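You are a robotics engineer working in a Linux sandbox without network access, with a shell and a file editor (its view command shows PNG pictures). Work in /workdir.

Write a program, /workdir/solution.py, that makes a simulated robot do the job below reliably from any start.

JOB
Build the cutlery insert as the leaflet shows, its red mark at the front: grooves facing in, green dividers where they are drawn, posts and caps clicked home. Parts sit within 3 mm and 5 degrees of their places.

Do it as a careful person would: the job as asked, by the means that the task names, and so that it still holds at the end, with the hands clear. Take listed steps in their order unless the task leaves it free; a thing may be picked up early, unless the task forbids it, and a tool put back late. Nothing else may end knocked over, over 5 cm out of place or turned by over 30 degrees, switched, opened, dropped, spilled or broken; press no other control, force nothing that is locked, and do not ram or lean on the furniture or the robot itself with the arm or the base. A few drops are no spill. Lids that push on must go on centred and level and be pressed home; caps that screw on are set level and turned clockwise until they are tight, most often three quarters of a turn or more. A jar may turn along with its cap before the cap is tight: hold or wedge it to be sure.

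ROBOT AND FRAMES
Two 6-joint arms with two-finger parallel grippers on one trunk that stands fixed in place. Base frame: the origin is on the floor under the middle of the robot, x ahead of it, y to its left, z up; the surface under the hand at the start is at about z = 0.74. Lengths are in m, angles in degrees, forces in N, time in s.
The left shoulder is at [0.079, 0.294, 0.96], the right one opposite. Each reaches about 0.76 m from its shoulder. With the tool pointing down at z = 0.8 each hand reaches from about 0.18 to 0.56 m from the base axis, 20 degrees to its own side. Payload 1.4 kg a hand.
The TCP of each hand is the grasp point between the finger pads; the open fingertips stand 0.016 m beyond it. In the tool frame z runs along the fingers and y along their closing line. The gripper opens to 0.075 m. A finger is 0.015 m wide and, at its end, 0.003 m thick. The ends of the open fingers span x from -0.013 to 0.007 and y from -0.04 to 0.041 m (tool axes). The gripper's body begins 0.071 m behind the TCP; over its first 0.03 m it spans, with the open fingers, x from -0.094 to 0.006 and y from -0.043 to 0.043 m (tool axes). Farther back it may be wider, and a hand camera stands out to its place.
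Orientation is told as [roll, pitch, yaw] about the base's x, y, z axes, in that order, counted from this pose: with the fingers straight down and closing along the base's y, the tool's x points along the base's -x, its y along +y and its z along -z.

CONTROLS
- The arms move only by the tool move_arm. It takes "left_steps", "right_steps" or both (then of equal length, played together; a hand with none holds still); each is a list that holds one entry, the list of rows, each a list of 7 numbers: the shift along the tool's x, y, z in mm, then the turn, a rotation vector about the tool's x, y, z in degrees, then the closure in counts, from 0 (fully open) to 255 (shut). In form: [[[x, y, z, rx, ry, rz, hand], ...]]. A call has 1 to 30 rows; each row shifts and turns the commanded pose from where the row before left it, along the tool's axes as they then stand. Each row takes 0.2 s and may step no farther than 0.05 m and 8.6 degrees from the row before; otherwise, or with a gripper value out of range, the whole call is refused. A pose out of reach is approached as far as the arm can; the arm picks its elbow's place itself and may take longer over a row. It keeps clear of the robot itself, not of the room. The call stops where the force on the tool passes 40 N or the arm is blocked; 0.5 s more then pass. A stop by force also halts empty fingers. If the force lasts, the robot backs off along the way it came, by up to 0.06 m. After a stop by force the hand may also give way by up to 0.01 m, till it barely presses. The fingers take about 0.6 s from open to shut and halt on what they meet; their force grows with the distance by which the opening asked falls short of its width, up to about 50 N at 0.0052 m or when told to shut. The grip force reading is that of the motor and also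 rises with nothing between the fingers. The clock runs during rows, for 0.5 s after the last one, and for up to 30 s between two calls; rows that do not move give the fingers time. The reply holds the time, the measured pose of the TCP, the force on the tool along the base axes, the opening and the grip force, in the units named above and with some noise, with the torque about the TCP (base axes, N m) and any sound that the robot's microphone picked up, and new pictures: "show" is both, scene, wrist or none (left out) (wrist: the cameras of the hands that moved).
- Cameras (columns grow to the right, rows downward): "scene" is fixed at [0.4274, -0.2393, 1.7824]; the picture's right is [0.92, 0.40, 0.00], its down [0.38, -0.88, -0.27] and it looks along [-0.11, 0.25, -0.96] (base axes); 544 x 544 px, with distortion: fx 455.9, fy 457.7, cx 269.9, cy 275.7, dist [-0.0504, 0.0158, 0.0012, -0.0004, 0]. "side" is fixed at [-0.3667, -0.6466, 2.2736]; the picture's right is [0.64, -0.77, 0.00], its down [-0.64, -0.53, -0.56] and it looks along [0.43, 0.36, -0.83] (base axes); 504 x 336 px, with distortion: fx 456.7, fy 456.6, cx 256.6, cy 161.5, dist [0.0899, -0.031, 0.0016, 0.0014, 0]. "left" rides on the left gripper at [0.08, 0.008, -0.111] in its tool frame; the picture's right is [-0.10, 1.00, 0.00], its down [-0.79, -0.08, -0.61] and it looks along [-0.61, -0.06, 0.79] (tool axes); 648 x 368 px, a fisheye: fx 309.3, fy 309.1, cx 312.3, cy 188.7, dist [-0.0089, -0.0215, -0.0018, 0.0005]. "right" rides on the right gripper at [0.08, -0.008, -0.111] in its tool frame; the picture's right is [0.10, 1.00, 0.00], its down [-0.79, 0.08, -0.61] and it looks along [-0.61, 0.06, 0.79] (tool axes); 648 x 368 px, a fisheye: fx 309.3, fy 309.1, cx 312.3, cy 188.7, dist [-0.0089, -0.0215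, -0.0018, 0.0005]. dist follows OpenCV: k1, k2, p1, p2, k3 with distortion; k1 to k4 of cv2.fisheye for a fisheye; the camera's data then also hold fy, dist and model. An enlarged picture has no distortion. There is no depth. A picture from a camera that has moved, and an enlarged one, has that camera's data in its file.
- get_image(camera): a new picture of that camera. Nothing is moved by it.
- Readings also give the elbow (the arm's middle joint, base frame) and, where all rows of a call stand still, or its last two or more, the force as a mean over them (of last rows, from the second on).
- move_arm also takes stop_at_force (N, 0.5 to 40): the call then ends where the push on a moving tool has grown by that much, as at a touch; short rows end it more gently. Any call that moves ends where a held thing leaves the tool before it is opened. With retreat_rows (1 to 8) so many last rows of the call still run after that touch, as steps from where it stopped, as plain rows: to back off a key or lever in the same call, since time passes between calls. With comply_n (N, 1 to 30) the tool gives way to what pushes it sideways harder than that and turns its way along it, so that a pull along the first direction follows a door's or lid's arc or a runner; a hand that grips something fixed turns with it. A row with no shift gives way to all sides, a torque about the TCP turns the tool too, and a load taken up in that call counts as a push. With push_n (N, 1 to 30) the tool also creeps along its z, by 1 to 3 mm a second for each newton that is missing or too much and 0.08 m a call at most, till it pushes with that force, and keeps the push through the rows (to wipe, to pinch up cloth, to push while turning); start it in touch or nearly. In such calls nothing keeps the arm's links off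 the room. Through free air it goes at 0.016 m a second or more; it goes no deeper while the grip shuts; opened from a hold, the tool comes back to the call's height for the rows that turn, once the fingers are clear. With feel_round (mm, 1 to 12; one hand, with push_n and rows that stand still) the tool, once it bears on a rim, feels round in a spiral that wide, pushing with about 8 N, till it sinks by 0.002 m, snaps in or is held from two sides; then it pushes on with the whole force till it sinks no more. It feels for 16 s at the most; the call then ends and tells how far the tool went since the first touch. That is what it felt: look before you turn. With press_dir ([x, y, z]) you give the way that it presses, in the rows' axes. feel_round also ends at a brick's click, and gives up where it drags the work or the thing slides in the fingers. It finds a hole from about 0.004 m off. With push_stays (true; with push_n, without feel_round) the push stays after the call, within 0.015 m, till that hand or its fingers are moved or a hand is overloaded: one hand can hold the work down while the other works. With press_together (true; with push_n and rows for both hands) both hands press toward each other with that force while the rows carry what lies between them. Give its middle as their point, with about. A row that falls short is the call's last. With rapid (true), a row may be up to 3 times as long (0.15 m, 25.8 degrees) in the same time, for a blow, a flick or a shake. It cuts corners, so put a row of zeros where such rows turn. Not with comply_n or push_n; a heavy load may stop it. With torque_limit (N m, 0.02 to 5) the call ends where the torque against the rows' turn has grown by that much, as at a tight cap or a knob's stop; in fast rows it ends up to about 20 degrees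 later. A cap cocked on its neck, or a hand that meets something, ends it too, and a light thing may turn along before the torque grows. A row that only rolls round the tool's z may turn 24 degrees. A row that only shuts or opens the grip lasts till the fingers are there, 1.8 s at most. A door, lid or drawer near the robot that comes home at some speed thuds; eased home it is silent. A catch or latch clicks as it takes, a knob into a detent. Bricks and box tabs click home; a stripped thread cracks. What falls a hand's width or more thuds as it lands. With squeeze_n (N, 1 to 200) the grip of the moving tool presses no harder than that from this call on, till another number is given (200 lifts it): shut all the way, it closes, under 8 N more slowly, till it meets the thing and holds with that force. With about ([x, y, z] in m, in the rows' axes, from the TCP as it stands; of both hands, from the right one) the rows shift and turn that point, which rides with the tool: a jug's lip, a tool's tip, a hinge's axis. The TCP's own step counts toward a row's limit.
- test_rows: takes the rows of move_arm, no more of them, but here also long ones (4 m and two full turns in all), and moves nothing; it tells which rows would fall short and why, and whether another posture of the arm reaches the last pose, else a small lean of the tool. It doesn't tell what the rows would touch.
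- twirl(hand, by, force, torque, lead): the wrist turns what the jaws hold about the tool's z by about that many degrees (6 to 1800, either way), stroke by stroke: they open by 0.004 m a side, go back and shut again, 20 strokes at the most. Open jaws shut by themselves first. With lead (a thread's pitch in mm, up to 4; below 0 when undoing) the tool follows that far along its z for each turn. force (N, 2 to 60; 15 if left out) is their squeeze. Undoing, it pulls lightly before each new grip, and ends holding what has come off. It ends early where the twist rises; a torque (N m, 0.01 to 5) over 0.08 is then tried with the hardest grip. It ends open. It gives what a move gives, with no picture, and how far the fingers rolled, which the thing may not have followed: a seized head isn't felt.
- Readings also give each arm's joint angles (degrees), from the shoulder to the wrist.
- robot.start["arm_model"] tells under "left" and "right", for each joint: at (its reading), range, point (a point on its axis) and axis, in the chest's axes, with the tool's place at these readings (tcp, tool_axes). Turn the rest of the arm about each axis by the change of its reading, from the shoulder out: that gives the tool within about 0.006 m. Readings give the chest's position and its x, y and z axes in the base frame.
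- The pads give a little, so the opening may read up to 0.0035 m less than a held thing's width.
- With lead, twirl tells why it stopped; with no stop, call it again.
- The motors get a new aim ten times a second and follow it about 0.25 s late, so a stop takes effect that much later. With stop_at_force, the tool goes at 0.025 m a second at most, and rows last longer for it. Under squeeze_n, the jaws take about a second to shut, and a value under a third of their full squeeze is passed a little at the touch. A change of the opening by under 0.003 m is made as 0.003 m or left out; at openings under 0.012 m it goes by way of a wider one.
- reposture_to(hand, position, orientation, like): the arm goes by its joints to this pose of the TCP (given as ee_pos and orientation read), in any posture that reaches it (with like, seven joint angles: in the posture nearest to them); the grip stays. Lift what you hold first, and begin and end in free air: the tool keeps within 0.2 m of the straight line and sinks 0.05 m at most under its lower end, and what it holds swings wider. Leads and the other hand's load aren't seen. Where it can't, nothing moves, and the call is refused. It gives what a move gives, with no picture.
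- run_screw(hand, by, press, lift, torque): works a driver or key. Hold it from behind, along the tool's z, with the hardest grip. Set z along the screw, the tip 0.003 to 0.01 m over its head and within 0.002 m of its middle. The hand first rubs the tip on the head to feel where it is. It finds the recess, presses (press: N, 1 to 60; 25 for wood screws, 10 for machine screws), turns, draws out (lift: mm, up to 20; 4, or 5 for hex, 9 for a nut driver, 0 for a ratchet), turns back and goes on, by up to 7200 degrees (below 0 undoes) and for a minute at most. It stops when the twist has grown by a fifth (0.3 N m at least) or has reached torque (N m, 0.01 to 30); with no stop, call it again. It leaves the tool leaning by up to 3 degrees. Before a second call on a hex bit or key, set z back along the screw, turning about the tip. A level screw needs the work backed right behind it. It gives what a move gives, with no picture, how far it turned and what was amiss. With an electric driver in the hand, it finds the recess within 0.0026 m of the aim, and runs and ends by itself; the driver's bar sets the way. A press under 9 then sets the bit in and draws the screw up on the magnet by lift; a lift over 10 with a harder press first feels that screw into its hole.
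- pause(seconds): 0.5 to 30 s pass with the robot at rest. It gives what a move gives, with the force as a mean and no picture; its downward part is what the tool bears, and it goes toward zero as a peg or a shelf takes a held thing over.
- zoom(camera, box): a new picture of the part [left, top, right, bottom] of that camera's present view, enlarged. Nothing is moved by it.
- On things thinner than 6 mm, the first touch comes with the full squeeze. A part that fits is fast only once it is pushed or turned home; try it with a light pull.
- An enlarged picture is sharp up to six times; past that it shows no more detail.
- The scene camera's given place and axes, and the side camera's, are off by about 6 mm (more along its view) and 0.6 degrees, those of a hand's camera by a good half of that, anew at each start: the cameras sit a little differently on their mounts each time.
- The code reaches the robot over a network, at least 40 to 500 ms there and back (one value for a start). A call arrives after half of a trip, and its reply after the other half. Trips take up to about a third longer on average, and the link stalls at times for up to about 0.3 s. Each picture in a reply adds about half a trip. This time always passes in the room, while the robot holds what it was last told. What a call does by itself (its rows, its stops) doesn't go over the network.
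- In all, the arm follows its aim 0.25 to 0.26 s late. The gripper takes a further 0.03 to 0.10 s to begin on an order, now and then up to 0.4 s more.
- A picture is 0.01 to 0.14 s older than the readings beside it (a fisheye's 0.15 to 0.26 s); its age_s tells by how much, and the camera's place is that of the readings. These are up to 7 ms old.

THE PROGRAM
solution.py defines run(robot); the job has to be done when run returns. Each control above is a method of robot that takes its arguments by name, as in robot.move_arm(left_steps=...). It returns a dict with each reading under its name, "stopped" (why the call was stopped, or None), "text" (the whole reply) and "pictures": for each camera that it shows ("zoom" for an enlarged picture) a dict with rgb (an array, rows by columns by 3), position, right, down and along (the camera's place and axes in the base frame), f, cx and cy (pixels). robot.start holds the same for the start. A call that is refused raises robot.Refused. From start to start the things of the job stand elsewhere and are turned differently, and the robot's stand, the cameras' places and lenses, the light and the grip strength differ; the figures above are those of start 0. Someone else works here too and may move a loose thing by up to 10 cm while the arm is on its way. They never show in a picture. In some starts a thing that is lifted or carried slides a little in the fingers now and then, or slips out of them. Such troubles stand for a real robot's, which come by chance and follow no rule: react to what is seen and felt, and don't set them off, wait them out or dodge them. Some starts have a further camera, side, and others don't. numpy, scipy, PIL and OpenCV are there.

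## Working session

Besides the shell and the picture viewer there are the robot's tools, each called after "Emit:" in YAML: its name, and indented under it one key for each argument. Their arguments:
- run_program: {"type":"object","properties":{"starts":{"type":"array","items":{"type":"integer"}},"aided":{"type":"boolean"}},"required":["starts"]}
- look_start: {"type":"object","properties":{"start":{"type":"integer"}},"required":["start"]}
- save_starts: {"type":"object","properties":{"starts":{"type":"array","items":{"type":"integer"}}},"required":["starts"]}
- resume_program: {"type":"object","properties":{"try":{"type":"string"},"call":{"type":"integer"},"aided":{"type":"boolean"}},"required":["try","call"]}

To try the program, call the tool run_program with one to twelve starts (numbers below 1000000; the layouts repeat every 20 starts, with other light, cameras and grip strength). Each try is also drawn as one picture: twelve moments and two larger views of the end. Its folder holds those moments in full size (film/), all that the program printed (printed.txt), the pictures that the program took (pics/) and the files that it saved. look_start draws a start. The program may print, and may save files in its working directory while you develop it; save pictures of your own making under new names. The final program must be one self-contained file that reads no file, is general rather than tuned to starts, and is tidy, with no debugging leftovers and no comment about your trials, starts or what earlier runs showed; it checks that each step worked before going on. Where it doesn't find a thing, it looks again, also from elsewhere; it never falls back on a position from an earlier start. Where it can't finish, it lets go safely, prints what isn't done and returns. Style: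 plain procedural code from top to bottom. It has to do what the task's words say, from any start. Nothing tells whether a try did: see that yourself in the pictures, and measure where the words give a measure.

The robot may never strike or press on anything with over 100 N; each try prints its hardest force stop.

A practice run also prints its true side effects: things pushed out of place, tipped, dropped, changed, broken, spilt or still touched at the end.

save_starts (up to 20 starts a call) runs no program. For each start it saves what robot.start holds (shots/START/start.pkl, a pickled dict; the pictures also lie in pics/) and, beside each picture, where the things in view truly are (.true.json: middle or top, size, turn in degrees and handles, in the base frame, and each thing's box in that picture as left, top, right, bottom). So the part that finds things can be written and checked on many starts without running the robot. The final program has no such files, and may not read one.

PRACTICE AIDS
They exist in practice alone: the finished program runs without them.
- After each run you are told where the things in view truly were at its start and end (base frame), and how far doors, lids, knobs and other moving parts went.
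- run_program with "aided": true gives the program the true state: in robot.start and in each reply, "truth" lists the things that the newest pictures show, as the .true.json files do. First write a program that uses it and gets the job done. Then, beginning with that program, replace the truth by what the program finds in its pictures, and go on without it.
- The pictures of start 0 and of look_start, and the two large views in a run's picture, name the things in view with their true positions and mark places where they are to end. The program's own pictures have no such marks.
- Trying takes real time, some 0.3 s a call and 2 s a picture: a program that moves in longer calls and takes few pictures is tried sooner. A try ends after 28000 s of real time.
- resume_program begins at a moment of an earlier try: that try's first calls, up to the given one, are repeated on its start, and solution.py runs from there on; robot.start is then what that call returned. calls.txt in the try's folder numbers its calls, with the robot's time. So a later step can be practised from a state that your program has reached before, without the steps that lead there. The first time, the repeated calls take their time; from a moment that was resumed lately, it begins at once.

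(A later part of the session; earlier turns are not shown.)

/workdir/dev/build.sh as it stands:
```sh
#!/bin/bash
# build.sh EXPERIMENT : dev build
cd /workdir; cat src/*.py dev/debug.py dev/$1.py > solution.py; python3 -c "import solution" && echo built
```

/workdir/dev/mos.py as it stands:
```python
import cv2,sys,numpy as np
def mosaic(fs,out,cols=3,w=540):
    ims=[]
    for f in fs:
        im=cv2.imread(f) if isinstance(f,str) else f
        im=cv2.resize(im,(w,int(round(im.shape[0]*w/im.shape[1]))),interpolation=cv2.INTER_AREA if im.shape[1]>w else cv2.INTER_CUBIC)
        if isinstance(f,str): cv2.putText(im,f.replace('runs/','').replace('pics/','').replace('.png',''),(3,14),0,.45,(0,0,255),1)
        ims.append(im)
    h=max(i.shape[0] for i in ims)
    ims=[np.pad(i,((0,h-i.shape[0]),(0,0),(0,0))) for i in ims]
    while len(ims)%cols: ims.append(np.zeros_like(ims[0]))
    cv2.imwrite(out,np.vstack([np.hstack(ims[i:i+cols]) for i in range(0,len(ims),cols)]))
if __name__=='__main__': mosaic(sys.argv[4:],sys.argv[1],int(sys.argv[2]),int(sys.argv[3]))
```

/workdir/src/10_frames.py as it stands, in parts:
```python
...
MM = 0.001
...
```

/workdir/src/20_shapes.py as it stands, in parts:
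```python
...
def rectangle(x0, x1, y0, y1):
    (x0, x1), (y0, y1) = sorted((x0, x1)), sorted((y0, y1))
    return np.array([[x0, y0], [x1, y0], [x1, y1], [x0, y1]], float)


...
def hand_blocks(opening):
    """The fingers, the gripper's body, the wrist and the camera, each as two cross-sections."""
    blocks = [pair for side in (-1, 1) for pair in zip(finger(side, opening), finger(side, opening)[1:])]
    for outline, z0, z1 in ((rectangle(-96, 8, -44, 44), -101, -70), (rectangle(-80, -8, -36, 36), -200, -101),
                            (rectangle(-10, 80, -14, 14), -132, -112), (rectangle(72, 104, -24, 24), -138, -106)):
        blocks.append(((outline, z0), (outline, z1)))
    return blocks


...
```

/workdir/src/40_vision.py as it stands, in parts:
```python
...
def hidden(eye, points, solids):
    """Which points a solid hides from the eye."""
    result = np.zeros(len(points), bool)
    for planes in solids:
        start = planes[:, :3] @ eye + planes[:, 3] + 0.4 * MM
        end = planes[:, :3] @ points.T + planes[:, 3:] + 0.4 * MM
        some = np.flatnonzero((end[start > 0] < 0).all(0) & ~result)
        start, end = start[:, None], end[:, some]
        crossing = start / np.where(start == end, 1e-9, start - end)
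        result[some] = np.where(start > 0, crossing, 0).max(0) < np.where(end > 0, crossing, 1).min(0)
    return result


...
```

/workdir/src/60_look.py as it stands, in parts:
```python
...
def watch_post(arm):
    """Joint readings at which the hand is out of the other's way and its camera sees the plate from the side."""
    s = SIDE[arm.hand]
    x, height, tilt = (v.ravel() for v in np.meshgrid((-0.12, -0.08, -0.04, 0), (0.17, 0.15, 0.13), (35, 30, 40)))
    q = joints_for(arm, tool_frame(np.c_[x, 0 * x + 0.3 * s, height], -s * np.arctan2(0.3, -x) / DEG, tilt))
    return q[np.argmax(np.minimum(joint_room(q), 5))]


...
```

Emit:
run_program:
  starts: [1,14]
  aided: true

```text
start 1: the program ran to its end; ended at 199 s after 168 calls; force stops 0; side effects: none; picture: runs/009_start1/film.png
truly, at the start (base frame, m): long dark wall middle [0.47, 0.362, 0.777], turned 0.0 degrees; short dark wall middle [0.44, 0.28, 0.777], turned 0.0 degrees; long dark wall middle [0.47, 0.321, 0.777], turned 0.0 degrees; short dark wall middle [0.44, 0.239, 0.777], turned 0.0 degrees; pale long divider middle [0.44, -0.28, 0.777], turned 0.0 degrees; pale long divider middle [0.44, -0.321, 0.777], turned 0.0 degrees; pale long divider middle [0.44, -0.362, 0.777], turned 0.0 degrees; green cross divider middle [0.33, -0.212, 0.777], turned -90.0 degrees; green cross divider middle [0.375, -0.212, 0.777], turned -90.0 degrees; green cross divider middle [0.42, -0.212, 0.777], turned -90.0 degrees; green cross divider middle [0.465, -0.212, 0.777], turned -90.0 degrees; green cross divider middle [0.51, -0.212, 0.777], turned -90.0 degrees; slotted corner post middle [0.335, 0.192, 0.786], turned -90.0 degrees; black post cap middle [0.616, 0.126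, 0.758], turned 135.0 degrees; slotted corner post middle [0.397, 0.192, 0.786], turned -90.0 degrees; black post cap middle [0.61, 0.035, 0.758], turned -90.0 degrees
truly, at the end (base frame, m): long dark wall middle [0.47, 0.362, 0.777], turned 0.0 degrees; short dark wall middle [0.44, 0.28, 0.777], turned 0.0 degrees; long dark wall middle [0.47, 0.321, 0.777], turned 0.0 degrees; short dark wall middle [0.44, 0.239, 0.777], turned 0.0 degrees; pale long divider middle [0.44, -0.28, 0.777], turned 0.0 degrees; pale long divider middle [0.44, -0.321, 0.777], turned 0.0 degrees; pale long divider middle [0.44, -0.362, 0.777], turned 0.0 degrees; green cross divider middle [0.33, -0.212, 0.777], turned -90.0 degrees; green cross divider middle [0.375, -0.212, 0.777], turned -90.0 degrees; green cross divider middle [0.42, -0.212, 0.777], turned -90.0 degrees; green cross divider middle [0.465, -0.212, 0.777], turned -90.0 degrees; green cross divider middle [0.51, -0.212, 0.777], turned -90.0 degrees; slotted corner post middle [0.335, 0.192, 0.786], turned -90.0 degrees; black post cap middle [0.616, 0.126, 0.758], turned 135.0 degrees; slotted corner post middle [0.397, 0.192, 0.786], turned -90.0 degrees; black post cap middle [0.61, 0.035, 0.758], turned -90.0 degrees

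start 14: the program ran to its end; ended at 171 s after 183 calls; force stops 0; side effects: none; picture: runs/009_start14/film.png
truly, at the start (base frame, m): long dark wall middle [0.52, 0.412, 0.777], turned 0.0 degrees; short dark wall middle [0.49, 0.33, 0.777], turned 0.0 degrees; long dark wall middle [0.52, 0.371, 0.777], turned 0.0 degrees; short dark wall middle [0.49, 0.289, 0.777], turned 0.0 degrees; pale long divider middle [0.49, -0.23, 0.777], turned 0.0 degrees; pale long divider middle [0.49, -0.271, 0.777], turned 0.0 degrees; pale long divider middle [0.49, -0.312, 0.777], turned 0.0 degrees; green cross divider middle [0.38, -0.162, 0.777], turned -90.0 degrees; green cross divider middle [0.425, -0.162, 0.777], turned -90.0 degrees; green cross divider middle [0.47, -0.162, 0.777], turned -90.0 degrees; green cross divider middle [0.515, -0.162, 0.777], turned -90.0 degrees; green cross divider middle [0.56, -0.162, 0.777], turned -90.0 degrees; slotted corner post middle [0.385, 0.242, 0.786], turned -90.0 degrees; black post cap middle [0.665, 0.215, 0.758], turned -75.0 degrees; slotted corner post middle [0.447, 0.242, 0.786], turned -90.0 degrees; black post cap middle [0.66, 0.085, 0.758], turned -90.0 degrees
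truly, at the end (base frame, m): long dark wall middle [0.52, 0.412, 0.777], turned 0.0 degrees; short dark wall middle [0.49, 0.33, 0.777], turned 0.0 degrees; long dark wall middle [0.52, 0.371, 0.777], turned 0.0 degrees; short dark wall middle [0.49, 0.289, 0.777], turned 0.0 degrees; pale long divider middle [0.49, -0.23, 0.777], turned 0.0 degrees; pale long divider middle [0.49, -0.271, 0.777], turned 0.0 degrees; pale long divider middle [0.49, -0.312, 0.777], turned 0.0 degrees; green cross divider middle [0.38, -0.162, 0.777], turned -90.0 degrees; green cross divider middle [0.425, -0.162, 0.777], turned -90.0 degrees; green cross divider middle [0.47, -0.162, 0.777], turned -90.0 degrees; green cross divider middle [0.515, -0.162, 0.777], turned -90.0 degrees; green cross divider middle [0.56, -0.162, 0.777], turned -90.0 degrees; slotted corner post middle [0.4, 0.243, 0.775], turned -89.0 degrees; black post cap middle [0.665, 0.215, 0.758], turned -75.0 degrees; slotted corner post middle [0.466, 0.243, 0.775], turned -90.0 degrees; black post cap middle [0.66, 0.085, 0.758], turned -90.0 degrees
```

```bash
cd /workdir && python3 dev/show.py 009_start1/ 0 90 | cut -c1-170; python3 dev/show.py 009_start14 0 45 | cut -c1-170
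```

```text
n3 [2] kit 0.52 [22.96 71.13  7.06  0.56  0.24  0.24] sd [0.27 0.14 0.7  0.21 0.27 0.05] [(1, 714)]
n3 [3] kit 0.54 [-0.09 -0.06  0.05  0.2   0.15 -0.01] sd [0.26 0.16 0.64 0.22 0.3  0.05] [(1, 713)]
n3 kit err [-7.79 21.31  0.  ] -0.23033586997395816
n4 travel left room 86 wanted 20 0 0
n6 [8] kit 0.00 [ 0.  0. -0.  0.  0.  0.] sd [26.04 20.17 21.67  3.03  3.33  4.87] [(3, 0)]
n7 [9] kit 0.00 [ 0.  0. -0.  0.  0.  0.] sd [41.18 31.9  34.26  4.8   5.27  7.71] [(4, 0)]
n7 [-24.39   9.8  108.92  63.1   55.37 -92.6 ]
n7 travel right room 103 wanted 20 0 0
n9 [13] kit 0.00 [ 0.  0.  0.  0. -0.  0.] sd [25.45 19.21 20.49  3.15  3.45  4.69] [(5, 0)]
n10 [14] kit 0.00 [ 0.  0.  0.  0. -0.  0.] sd [40.25 30.39 32.41  4.99  5.45  7.42] [(6, 0)]
n10 [  3.02   0.61 120.27  43.69  58.67 -60.61]
n10 travel left room 55 wanted 20 0 0
n12 [18] kit 0.00 [ 0. -0.  0.  0.  0. -0.] sd [22.83 20.39 21.73  4.84  3.4   3.48] [(7, 0)]
n13 [19] kit 0.00 [ 0. -0.  0.  0.  0. -0.] sd [36.1  32.25 34.36  7.66  5.38  5.5 ] [(8, 0)]
n13 travel left room 33 wanted 20 0 0
n15 [22] kit 0.00 [-0.  0. -0.  0. -0. -0.] sd [22.67 22.43 20.21  4.83  3.41  3.48] [(9, 0)]
n16 [23] kit 0.00 [-0.  0. -0.  0. -0. -0.] sd [35.85 35.47 31.96  7.63  5.39  5.5 ] [(10, 0)]
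n17 opening 0.075
n19 opening 0.0302
n21 opening 0.0
n23 travel left room 16 wanted 14 0 0
n25 [36] kit 0.00 [ 0.  0.  0.  0.  0. -0.] sd [21.05 20.01 18.85  4.5   3.49  3.45] [(14, 0)]
n26 [37] kit 0.00 [ 0.  0.  0.  0.  0. -0.] sd [33.29 31.65 29.81  7.12  5.52  5.46] [(15, 0)]
n27 q [ 15.58  21.31 114.76  34.48  92.61  15.43]
n28 [40] kit 0.00 [-0.  0.  0. -0.  0. -0.] sd [21.05 20.16 18.86  4.51  3.49  3.45] [(16, 0)]
n29 [41] kit 0.00 [-0.  0.  0. -0.  0. -0.] sd [33.29 31.88 29.83  7.13  5.52  5.45] [(17, 0)]
n40 [63] kit 0.00 [ 0.  0.  0.  0. -0.  0.] sd [21.05 20.17 18.87  4.5   3.49  3.45] [(18, 0)]
n41 [64] kit 0.00 [ 0.  0.  0.  0. -0.  0.] sd [33.28 31.89 29.85  7.12  5.52  5.45] [(19, 0)]Traceback (most recent call last):
  File "/workdir/dev/show.py", line 5, in <module>
    d=glob.glob('runs/'+sys.argv[1]+'*')[0];L=pickle.load(open(d+'/log.pkl','rb'));a=sys.argv[2:]
                                                          ~~~~^^^^^^^^^^^^^^^^^^^
FileNotFoundError: [Errno 2] No such file or directory: 'runs/009_start1/film/log.pkl'
```

View /workdir/runs/009_start14/film.png

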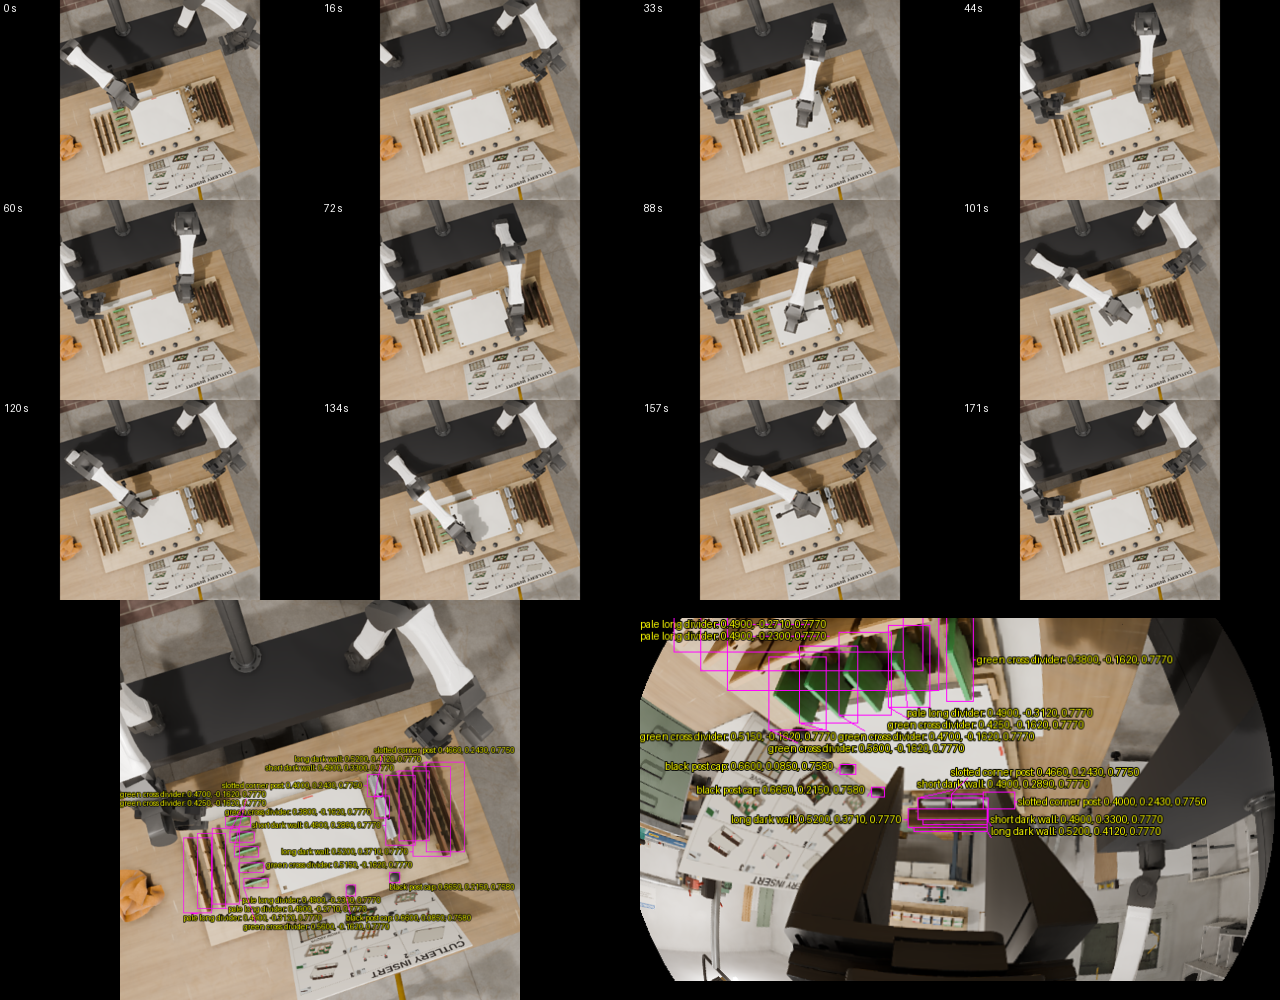

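```bash
cd /workdir && python3 - <<'E'
def sub(f,a,b):
    s=open(f).read();assert a in s,(f,a);open(f,'w').write(s.replace(a,b))
sub('src/40_vision.py',"""        end = planes[:, :3] @ points.T + planes[:, 3:] + 0.4 * MM
""","""        if start.max() < 8 * MM:
            continue  # the camera's own housing
        end = planes[:, :3] @ points.T + planes[:, 3:] + 0.4 * MM
""")
sub('src/20_shapes.py',"(rectangle(-10, 80, -14, 14), -132, -112)","(rectangle(-10, 80, -14, 14), -132, -116)")
sub('src/60_look.py',"(0.17, 0.15, 0.13), (35, 30, 40)","(0.26, 0.23, 0.2), (42, 38)")
sub('dev/show.py',"d=glob.glob('runs/'+sys.argv[1]+'*')[0]","d='runs/%03d_start%s'%(int(sys.argv[1].split('_')[0]),sys.argv[1].split('_')[1])")
E
cat > dev/sub.py <<'E'
def sub(f,a,b):
    import glob
    f=glob.glob('/workdir/src/%s*'%f)[0] if f[0].isdigit() else '/workdir/'+f
    s=open(f).read();assert s.count(a)==1,(f,s.count(a),a);open(f,'w').write(s.replace(a,b))
E
dev/build.sh x1
```

```text
built
```

Emit:
run_program:
  starts: [14]
  aided: true

```text
start 14: the program ran to its end; ended at 215 s after 203 calls; force stops 0; side effects: none; picture: runs/010_start14/film.png
truly, at the start (base frame, m): long dark wall middle [0.52, 0.412, 0.777], turned 0.0 degrees; short dark wall middle [0.49, 0.33, 0.777], turned 0.0 degrees; long dark wall middle [0.52, 0.371, 0.777], turned 0.0 degrees; short dark wall middle [0.49, 0.289, 0.777], turned 0.0 degrees; pale long divider middle [0.49, -0.23, 0.777], turned 0.0 degrees; pale long divider middle [0.49, -0.271, 0.777], turned 0.0 degrees; pale long divider middle [0.49, -0.312, 0.777], turned 0.0 degrees; green cross divider middle [0.38, -0.162, 0.777], turned -90.0 degrees; green cross divider middle [0.425, -0.162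, 0.777], turned -90.0 degrees; green cross divider middle [0.47, -0.162, 0.777], turned -90.0 degrees; green cross divider middle [0.515, -0.162, 0.777], turned -90.0 degrees; green cross divider middle [0.56, -0.162, 0.777], turned -90.0 degrees; slotted corner post middle [0.385, 0.242, 0.786], turned -90.0 degrees; black post cap middle [0.665, 0.215, 0.758], turned -75.0 degrees; slotted corner post middle [0.447, 0.242, 0.786], turned -90.0 degrees; black post cap middle [0.66, 0.085, 0.758], turned -90.0 degrees
truly, at the end (base frame, m): long dark wall middle [0.52, 0.412, 0.777], turned 0.0 degrees; short dark wall middle [0.49, 0.33, 0.777], turned 0.0 degrees; long dark wall middle [0.52, 0.371, 0.777], turned 0.0 degrees; short dark wall middle [0.49, 0.289, 0.777], turned 0.0 degrees; pale long divider middle [0.49, -0.23, 0.777], turned 0.0 degrees; pale long divider middle [0.49, -0.271, 0.777], turned 0.0 degrees; pale long divider middle [0.49, -0.312, 0.777], turned 0.0 degrees; green cross divider middle [0.38, -0.162, 0.777], turned -90.0 degrees; green cross divider middle [0.425, -0.162, 0.777], turned -90.0 degrees; green cross divider middle [0.47, -0.162, 0.777], turned -90.0 degrees; green cross divider middle [0.515, -0.162, 0.777], turned -90.0 degrees; green cross divider middle [0.56, -0.162, 0.777], turned -90.0 degrees; slotted corner post middle [0.385, 0.242, 0.786], turned -90.0 degrees; black post cap middle [0.665, 0.215, 0.758], turned -75.0 degrees; slotted corner post middle [0.447, 0.242, 0.786], turned -90.0 degrees; black post cap middle [0.66, 0.085, 0.758], turned -90.0 degrees
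```

```bash
cd /workdir && python3 dev/show.py 10_14 0 75 -k note,fit,call,steer| cut -c1-150
```

```text
n3 [2] kit 0.52 [22.96 71.14  7.05  0.56  0.24  0.24] sd [0.27 0.14 0.7  0.21 0.27 0.05] [(1, 714)]
n3 [3] kit 0.54 [-0.08 -0.06  0.06  0.2   0.15 -0.01] sd [0.26 0.16 0.64 0.22 0.3  0.05] [(1, 713)]
n3 kit err [-7.79 21.3   0.  ] -0.23107902524973195
n4 travel left room 143 wanted 20 0 0
n6 [8] kit 0.60 [ 3.5   3.3  12.45  0.02 -0.21  0.72] sd [0.23 0.21 0.12 0.02 0.02 0.04] [(3, 1116)]
n6 [-28.18   9.72  97.37  79.08  48.28 -98.29]
n6 travel right room 185 wanted 20 0 0
n8 [12] kit 0.47 [-10.75   0.48 -24.98   1.12  -0.82   0.73] sd [0.25 0.33 0.16 0.03 0.02 0.05] [(4, 753)]
n8 [ -0.56  -4.73 105.55  61.03  51.57 -62.38]
n8 travel left room 61 wanted 20 0 0
n10 [16] kit 0.72 [-5.37  2.66 -4.57 -0.56 -0.41 -0.27] sd [0.95 1.44 0.2  0.26 0.16 0.09] [(5, 95)]
n10 travel left room 33 wanted 20 0 0
n12 [19] kit 0.83 [-0.99  0.31 -0.47  0.1  -0.25 -0.15] sd [1.49 1.34 0.62 0.27 0.22 0.18] [(6, 36)]
n13 opening 0.075
n15 opening 0.0302
n17 opening 0.0
n19 travel left room 16 wanted 14 0 0
n21 [32] kit 0.64 [-4.66  0.81 -3.61 -0.16  0.38  0.13] sd [0.21 0.27 0.23 0.07 0.06 0.07] [(10, 370)]
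n22 q [ 18.46  24.03 114.73  31.22  92.63  18.59]
n23 [35] kit 0.69 [-1.25 -0.8   0.03  0.    0.01  0.13] sd [0.21 0.23 0.2  0.07 0.07 0.07] [(11, 264)]
n23 {'e': array([ 0.17, -1.78,  0.38, -0.01, -0.29, -0.6 ]), 'lead': array([0.58, 1.63, 1.33, 1.24, 1.11, 0.67])}
n24 {'e': array([ 0.68, -0.05, -0.46,  0.59, -0.45,  0.24]), 'lead': array([0.58, 1.66, 1.33, 1.24, 1.03, 0.59])}
n25 {'e': array([ 0.39, -0.69,  0.  ,  0.35, -0.35, -0.16]), 'lead': array([0.58, 1.66, 1.33, 1.24, 0.95, 0.59])}
n26 {'e': array([ 0.55, -0.38,  0.15,  0.47, -0.41, -0.15]), 'lead': array([0.58, 1.66, 1.33, 1.24, 0.93, 0.59])}
n27 {'e': array([ 0.57, -0.51, -0.13,  0.41, -0.4 , -0.15]), 'lead': array([0.58, 1.66, 1.33, 1.24, 0.93, 0.59])}
n28 {'e': array([ 0.77, -0.51, -0.04,  0.41, -0.43, -0.16]), 'lead': array([0.58, 1.66, 1.33, 1.24, 0.93, 0.6 ])}
n29 {'e': array([ 0.47, -0.39, -0.58,  0.43, -0.33, -0.15]), 'lead': array([0.58, 1.7 , 1.33, 1.24, 0.93, 0.6 ])}
n30 {'e': array([ 0.58, -0.48, -0.36,  0.4 , -0.37, -0.13]), 'lead': array([0.58, 1.7 , 1.33, 1.24, 0.93, 0.6 ])}
n31 {'e': array([ 0.58, -0.24, -0.19,  0.44, -0.39, -0.4 ]), 'lead': array([0.58, 1.7 , 1.33, 1.24, 0.93, 0.52])}
n32 {'e': array([ 0.59, -0.71, -0.19,  0.39, -0.4 ,  0.1 ]), 'lead': array([0.58, 1.7 , 1.33, 1.24, 0.93, 0.43])}
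n33 {'e': array([ 0.62, -0.57, -0.18,  0.41, -0.4 , -0.28]), 'lead': array([0.58, 1.7 , 1.33, 1.24, 0.93, 0.42])}
n34 [57] kit 0.70 [-0.12  0.06 -0.1  -0.02  0.01  0.02] sd [0.21 0.23 0.2  0.07 0.07 0.07] [(12, 259)]
n34 {'e': array([ 0.62, -0.65, -0.05,  0.42, -0.41, -0.29]), 'lead': array([0.58, 1.7 , 1.33, 1.24, 0.93, 0.42])}
n35 {'e': array([-0.84, -1.44, -2.51,  0.03,  0.2 , -0.33]), 'lead': array([0.6 , 1.61, 1.33, 1.24, 0.9 , 0.42])}
n36 {'e': array([ 0.06,  0.21, -1.82,  0.6 , -0.05,  0.07]), 'lead': array([0.6 , 1.67, 1.33, 1.24, 0.84, 0.4 ])}
n37 {'e': array([-0.19, -0.03, -2.07,  0.51, -0.  ,  0.04]), 'lead': array([0.6 , 1.67, 1.33, 1.24, 0.84, 0.42])}
n38 {'e': array([ 0.02, -0.08, -1.3 ,  0.48, -0.09,  0.05]), 'lead': array([0.6 , 1.69, 1.33, 1.24, 0.84, 0.42])}
n39 {'e': array([-0.21,  0.11, -1.92,  0.54, -0.01, -0.1 ]), 'lead': array([0.6 , 1.69, 1.33, 1.24, 0.84, 0.39])}
n40 {'e': array([ 0.15, -0.03, -1.07,  0.5 , -0.09, -0.07]), 'lead': array([0.6 , 1.72, 1.33, 1.24, 0.84, 0.39])}
n41 {'e': array([ 0.02,  0.06, -1.51,  0.5 , -0.1 , -0.07]), 'lead': array([0.6 , 1.72, 1.33, 1.24, 0.84, 0.41])}
n42 {'e': array([-0.06,  0.01, -1.56,  0.51, -0.08, -0.08]), 'lead': array([0.6 , 1.72, 1.33, 1.24, 0.84, 0.44])}
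n43 {'e': array([-0.52,  0.17, -1.7 ,  0.54, -0.  , -0.06]), 'lead': array([0.6 , 1.72, 1.33, 1.24, 0.84, 0.46])}
n44 {'e': array([-0.47, -0.01, -0.95,  0.5 , -0.05, -0.07]), 'lead': array([0.6 , 1.77, 1.33, 1.24, 0.84, 0.46])}
n45 down [ 0.79 -0.93  1.59 -0.14 -0.3  -0.07]
n46 down [ 1.69 -0.59  2.25  0.1  -0.24 -0.09]
n47 down [-1.03  0.02 -0.36  0.01  0.26  0.17]
n48 [85] kit 0.71 [-0.25 -0.12  0.37 -0.13 -0.06  0.07] sd [0.2  0.21 0.2  0.07 0.07 0.07] [(13, 238)]
n48 travel left room 6 wanted 4 0 0
n50 [88] kit 0.73 [ 0.94 -1.46 -0.08 -0.18  0.04  0.14] sd [0.22 0.29 0.17 0.1  0.07 0.08] [(14, 255)]
n51 q [12.29 52.48 67.68 34.49 94.6  11.48]
n52 [91] kit 0.75 [ 0.21 -0.49  0.16 -0.12  0.01  0.06] sd [0.13 0.18 0.11 0.07 0.05 0.06] [(15, 313)]
n52 {'e': array([ 0.22, -0.8 , -1.69,  0.24,  0.06, -0.12]), 'lead': array([0.52, 1.81, 1.02, 0.98, 0.83, 0.45])}
n53 {'e': array([ 0.02, -0.41, -3.02,  0.43,  0.15, -0.09]), 'lead': array([0.52, 1.81, 1.02, 0.98, 0.83, 0.45])}
n54 {'e': array([-2.63,  0.03, -2.36,  0.39,  0.46, -0.08]), 'lead': array([0.52, 1.81, 0.86, 0.97, 0.83, 0.45])}
n55 {'e': array([ 0.86, -0.67,  1.1 ,  0.28, -0.35, -0.09]), 'lead': array([0.52, 1.78, 0.84, 0.92, 0.86, 0.45])}
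n56 {'e': array([-2.78, -0.31, -1.29,  0.33,  0.55, -0.13]), 'lead': array([0.52, 1.77, 0.81, 0.74, 0.86, 0.45])}
n57 {'e': array([ 1.99, -0.5 ,  2.13,  0.3 , -0.35, -0.05]), 'lead': array([0.52, 1.75, 0.63, 0.8 , 0.87, 0.45])}
n58 {'e': array([ 0.85,  0.04, -0.32,  0.37, -0.22, -0.01]), 'lead': array([0.52, 1.75, 0.58, 0.67, 0.87, 0.45])}
n59 {'e': array([ 0.97,  0.2 , -0.16,  0.38, -0.24,  0.01]), 'lead': array([0.52, 1.75, 0.58, 0.67, 0.87, 0.47])}
n60 {'e': array([ 0.78, -0.5 ,  0.17,  0.21, -0.21, -0.17]), 'lead': array([0.52, 1.75, 0.58, 0.67, 0.81, 0.47])}
n61 {'e': array([ 0.7 , -0.48, -0.16,  0.28, -0.18, -0.19]), 'lead': array([0.52, 1.75, 0.58, 0.67, 0.81, 0.48])}
n62 {'e': array([ 0.61, -0.29, -0.45,  0.3 , -0.17, -0.15]), 'lead': array([0.52, 1.75, 0.58, 0.67, 0.81, 0.48])}
n63 [113] kit 0.75 [-0.23  0.57 -0.43 -0.09 -0.12  0.02] sd [0.13 0.17 0.11 0.07 0.05 0.06] [(16, 315)]
n63 {'e': array([ 0.63, -0.77,  0.32,  0.25, -0.23, -0.24]), 'lead': array([0.52, 1.75, 0.58, 0.67, 0.81, 0.48])}
n64 {'e': array([ 0.58, -0.58,  0.22,  0.32, -0.22, -0.25]), 'lead': array([0.52, 1.75, 0.58, 0.67, 0.84, 0.48])}
n65 {'e': array([ 0.57, -0.27,  0.13,  0.36, -0.22,  0.01]), 'lead': array([0.52, 1.75, 0.58, 0.67, 0.85, 0.45])}
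n66 {'e': array([ 0.61, -0.12,  0.14,  0.35, -0.22, -0.06]), 'lead': array([0.52, 1.75, 0.58, 0.67, 0.85, 0.45])}
n67 {'e': array([ 0.49, -0.41,  0.12,  0.35, -0.21, -0.07]), 'lead': array([0.52, 1.75, 0.58, 0.67, 0.85, 0.46])}
n68 {'e': array([ 0.14, -0.18, -0.25,  0.43, -0.15, -0.29]), 'lead': array([0.52, 1.75, 0.58, 0.67, 0.85, 0.4 ])}
n69 down [-1.3  -1.5  -1.49  0.03  0.31 -0.18]
n70 down [-0.22 -0.71 -2.45  0.09 -0.05 -0.07]
n71 down [ 1.67 -0.65  0.68 -0.06 -0.09 -0.03]
n72 [131] kit 0.76 [-0.09 -0.63  0.09 -0.07 -0.05  0.03] sd [0.14 0.16 0.1  0.07 0.05 0.06] [(17, 302)]
n72 travel left room 2 wanted -1 0 0
n74 [134] kit 0.75 [ 4.43 -0.77 -4.04  0.51 -0.13 -0.29] sd [1.15 1.24 0.49 0.22 0.23 0.08] [(18, 77)]
n75 q [ 34.44  69.76  21.6   86.38  89.83 -55.41]
```

```bash
cd /workdir && python3 dev/show.py 10_14 -k tips | cut -c1-40; python3 dev/show.py 10_14 -z 2 7 8 9 w450 && cp v/a.png v/b.png;  python3 dev/show.py 10_14 -p 8 12 35 w600
```

```text
n14 {'z': 7, 'opening': 0.075, 'mount': 
       [ 1.  , -0.08, -0.06,  0.01],
       [-0.  , -0.61,  0.79, -0.11],
       [ 0.  ,  0.  ,  0.  ,  1.  ]]), '
n16 {'z': 8, 'opening': 0.0302, 'mount':
       [ 1.  , -0.08, -0.06,  0.01],
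       [-0.  , -0.61,  0.79, -0.11],
       [ 0.  ,  0.  ,  0.  ,  1.  ]]), '
n18 {'z': 9, 'opening': 0.0, 'mount': ar
       [ 1.  , -0.08, -0.06,  0.01],
       [-0.  , -0.61,  0.79, -0.11],
       [ 0.  ,  0.  ,  0.  ,  1.  ]]), '
n109 {'z': 25, 'opening': 0.075, 'mount'
       [ 1.  ,  0.08,  0.06, -0.01],
       [-0.  , -0.61,  0.79, -0.11],
       [ 0.  ,  0.  ,  0.  ,  1.  ]]), '
n111 {'z': 26, 'opening': 0.0305, 'mount
       [ 1.  ,  0.08,  0.06, -0.01],
       [-0.  , -0.61,  0.79, -0.11],
       [ 0.  ,  0.  ,  0.  ,  1.  ]]), '
n113 {'z': 27, 'opening': 0.0, 'mount': 
       [ 1.  ,  0.08,  0.06, -0.01],
       [-0.  , -0.61,  0.79, -0.11],
       [ 0.  ,  0.  ,  0.  ,  1.  ]]), '
```

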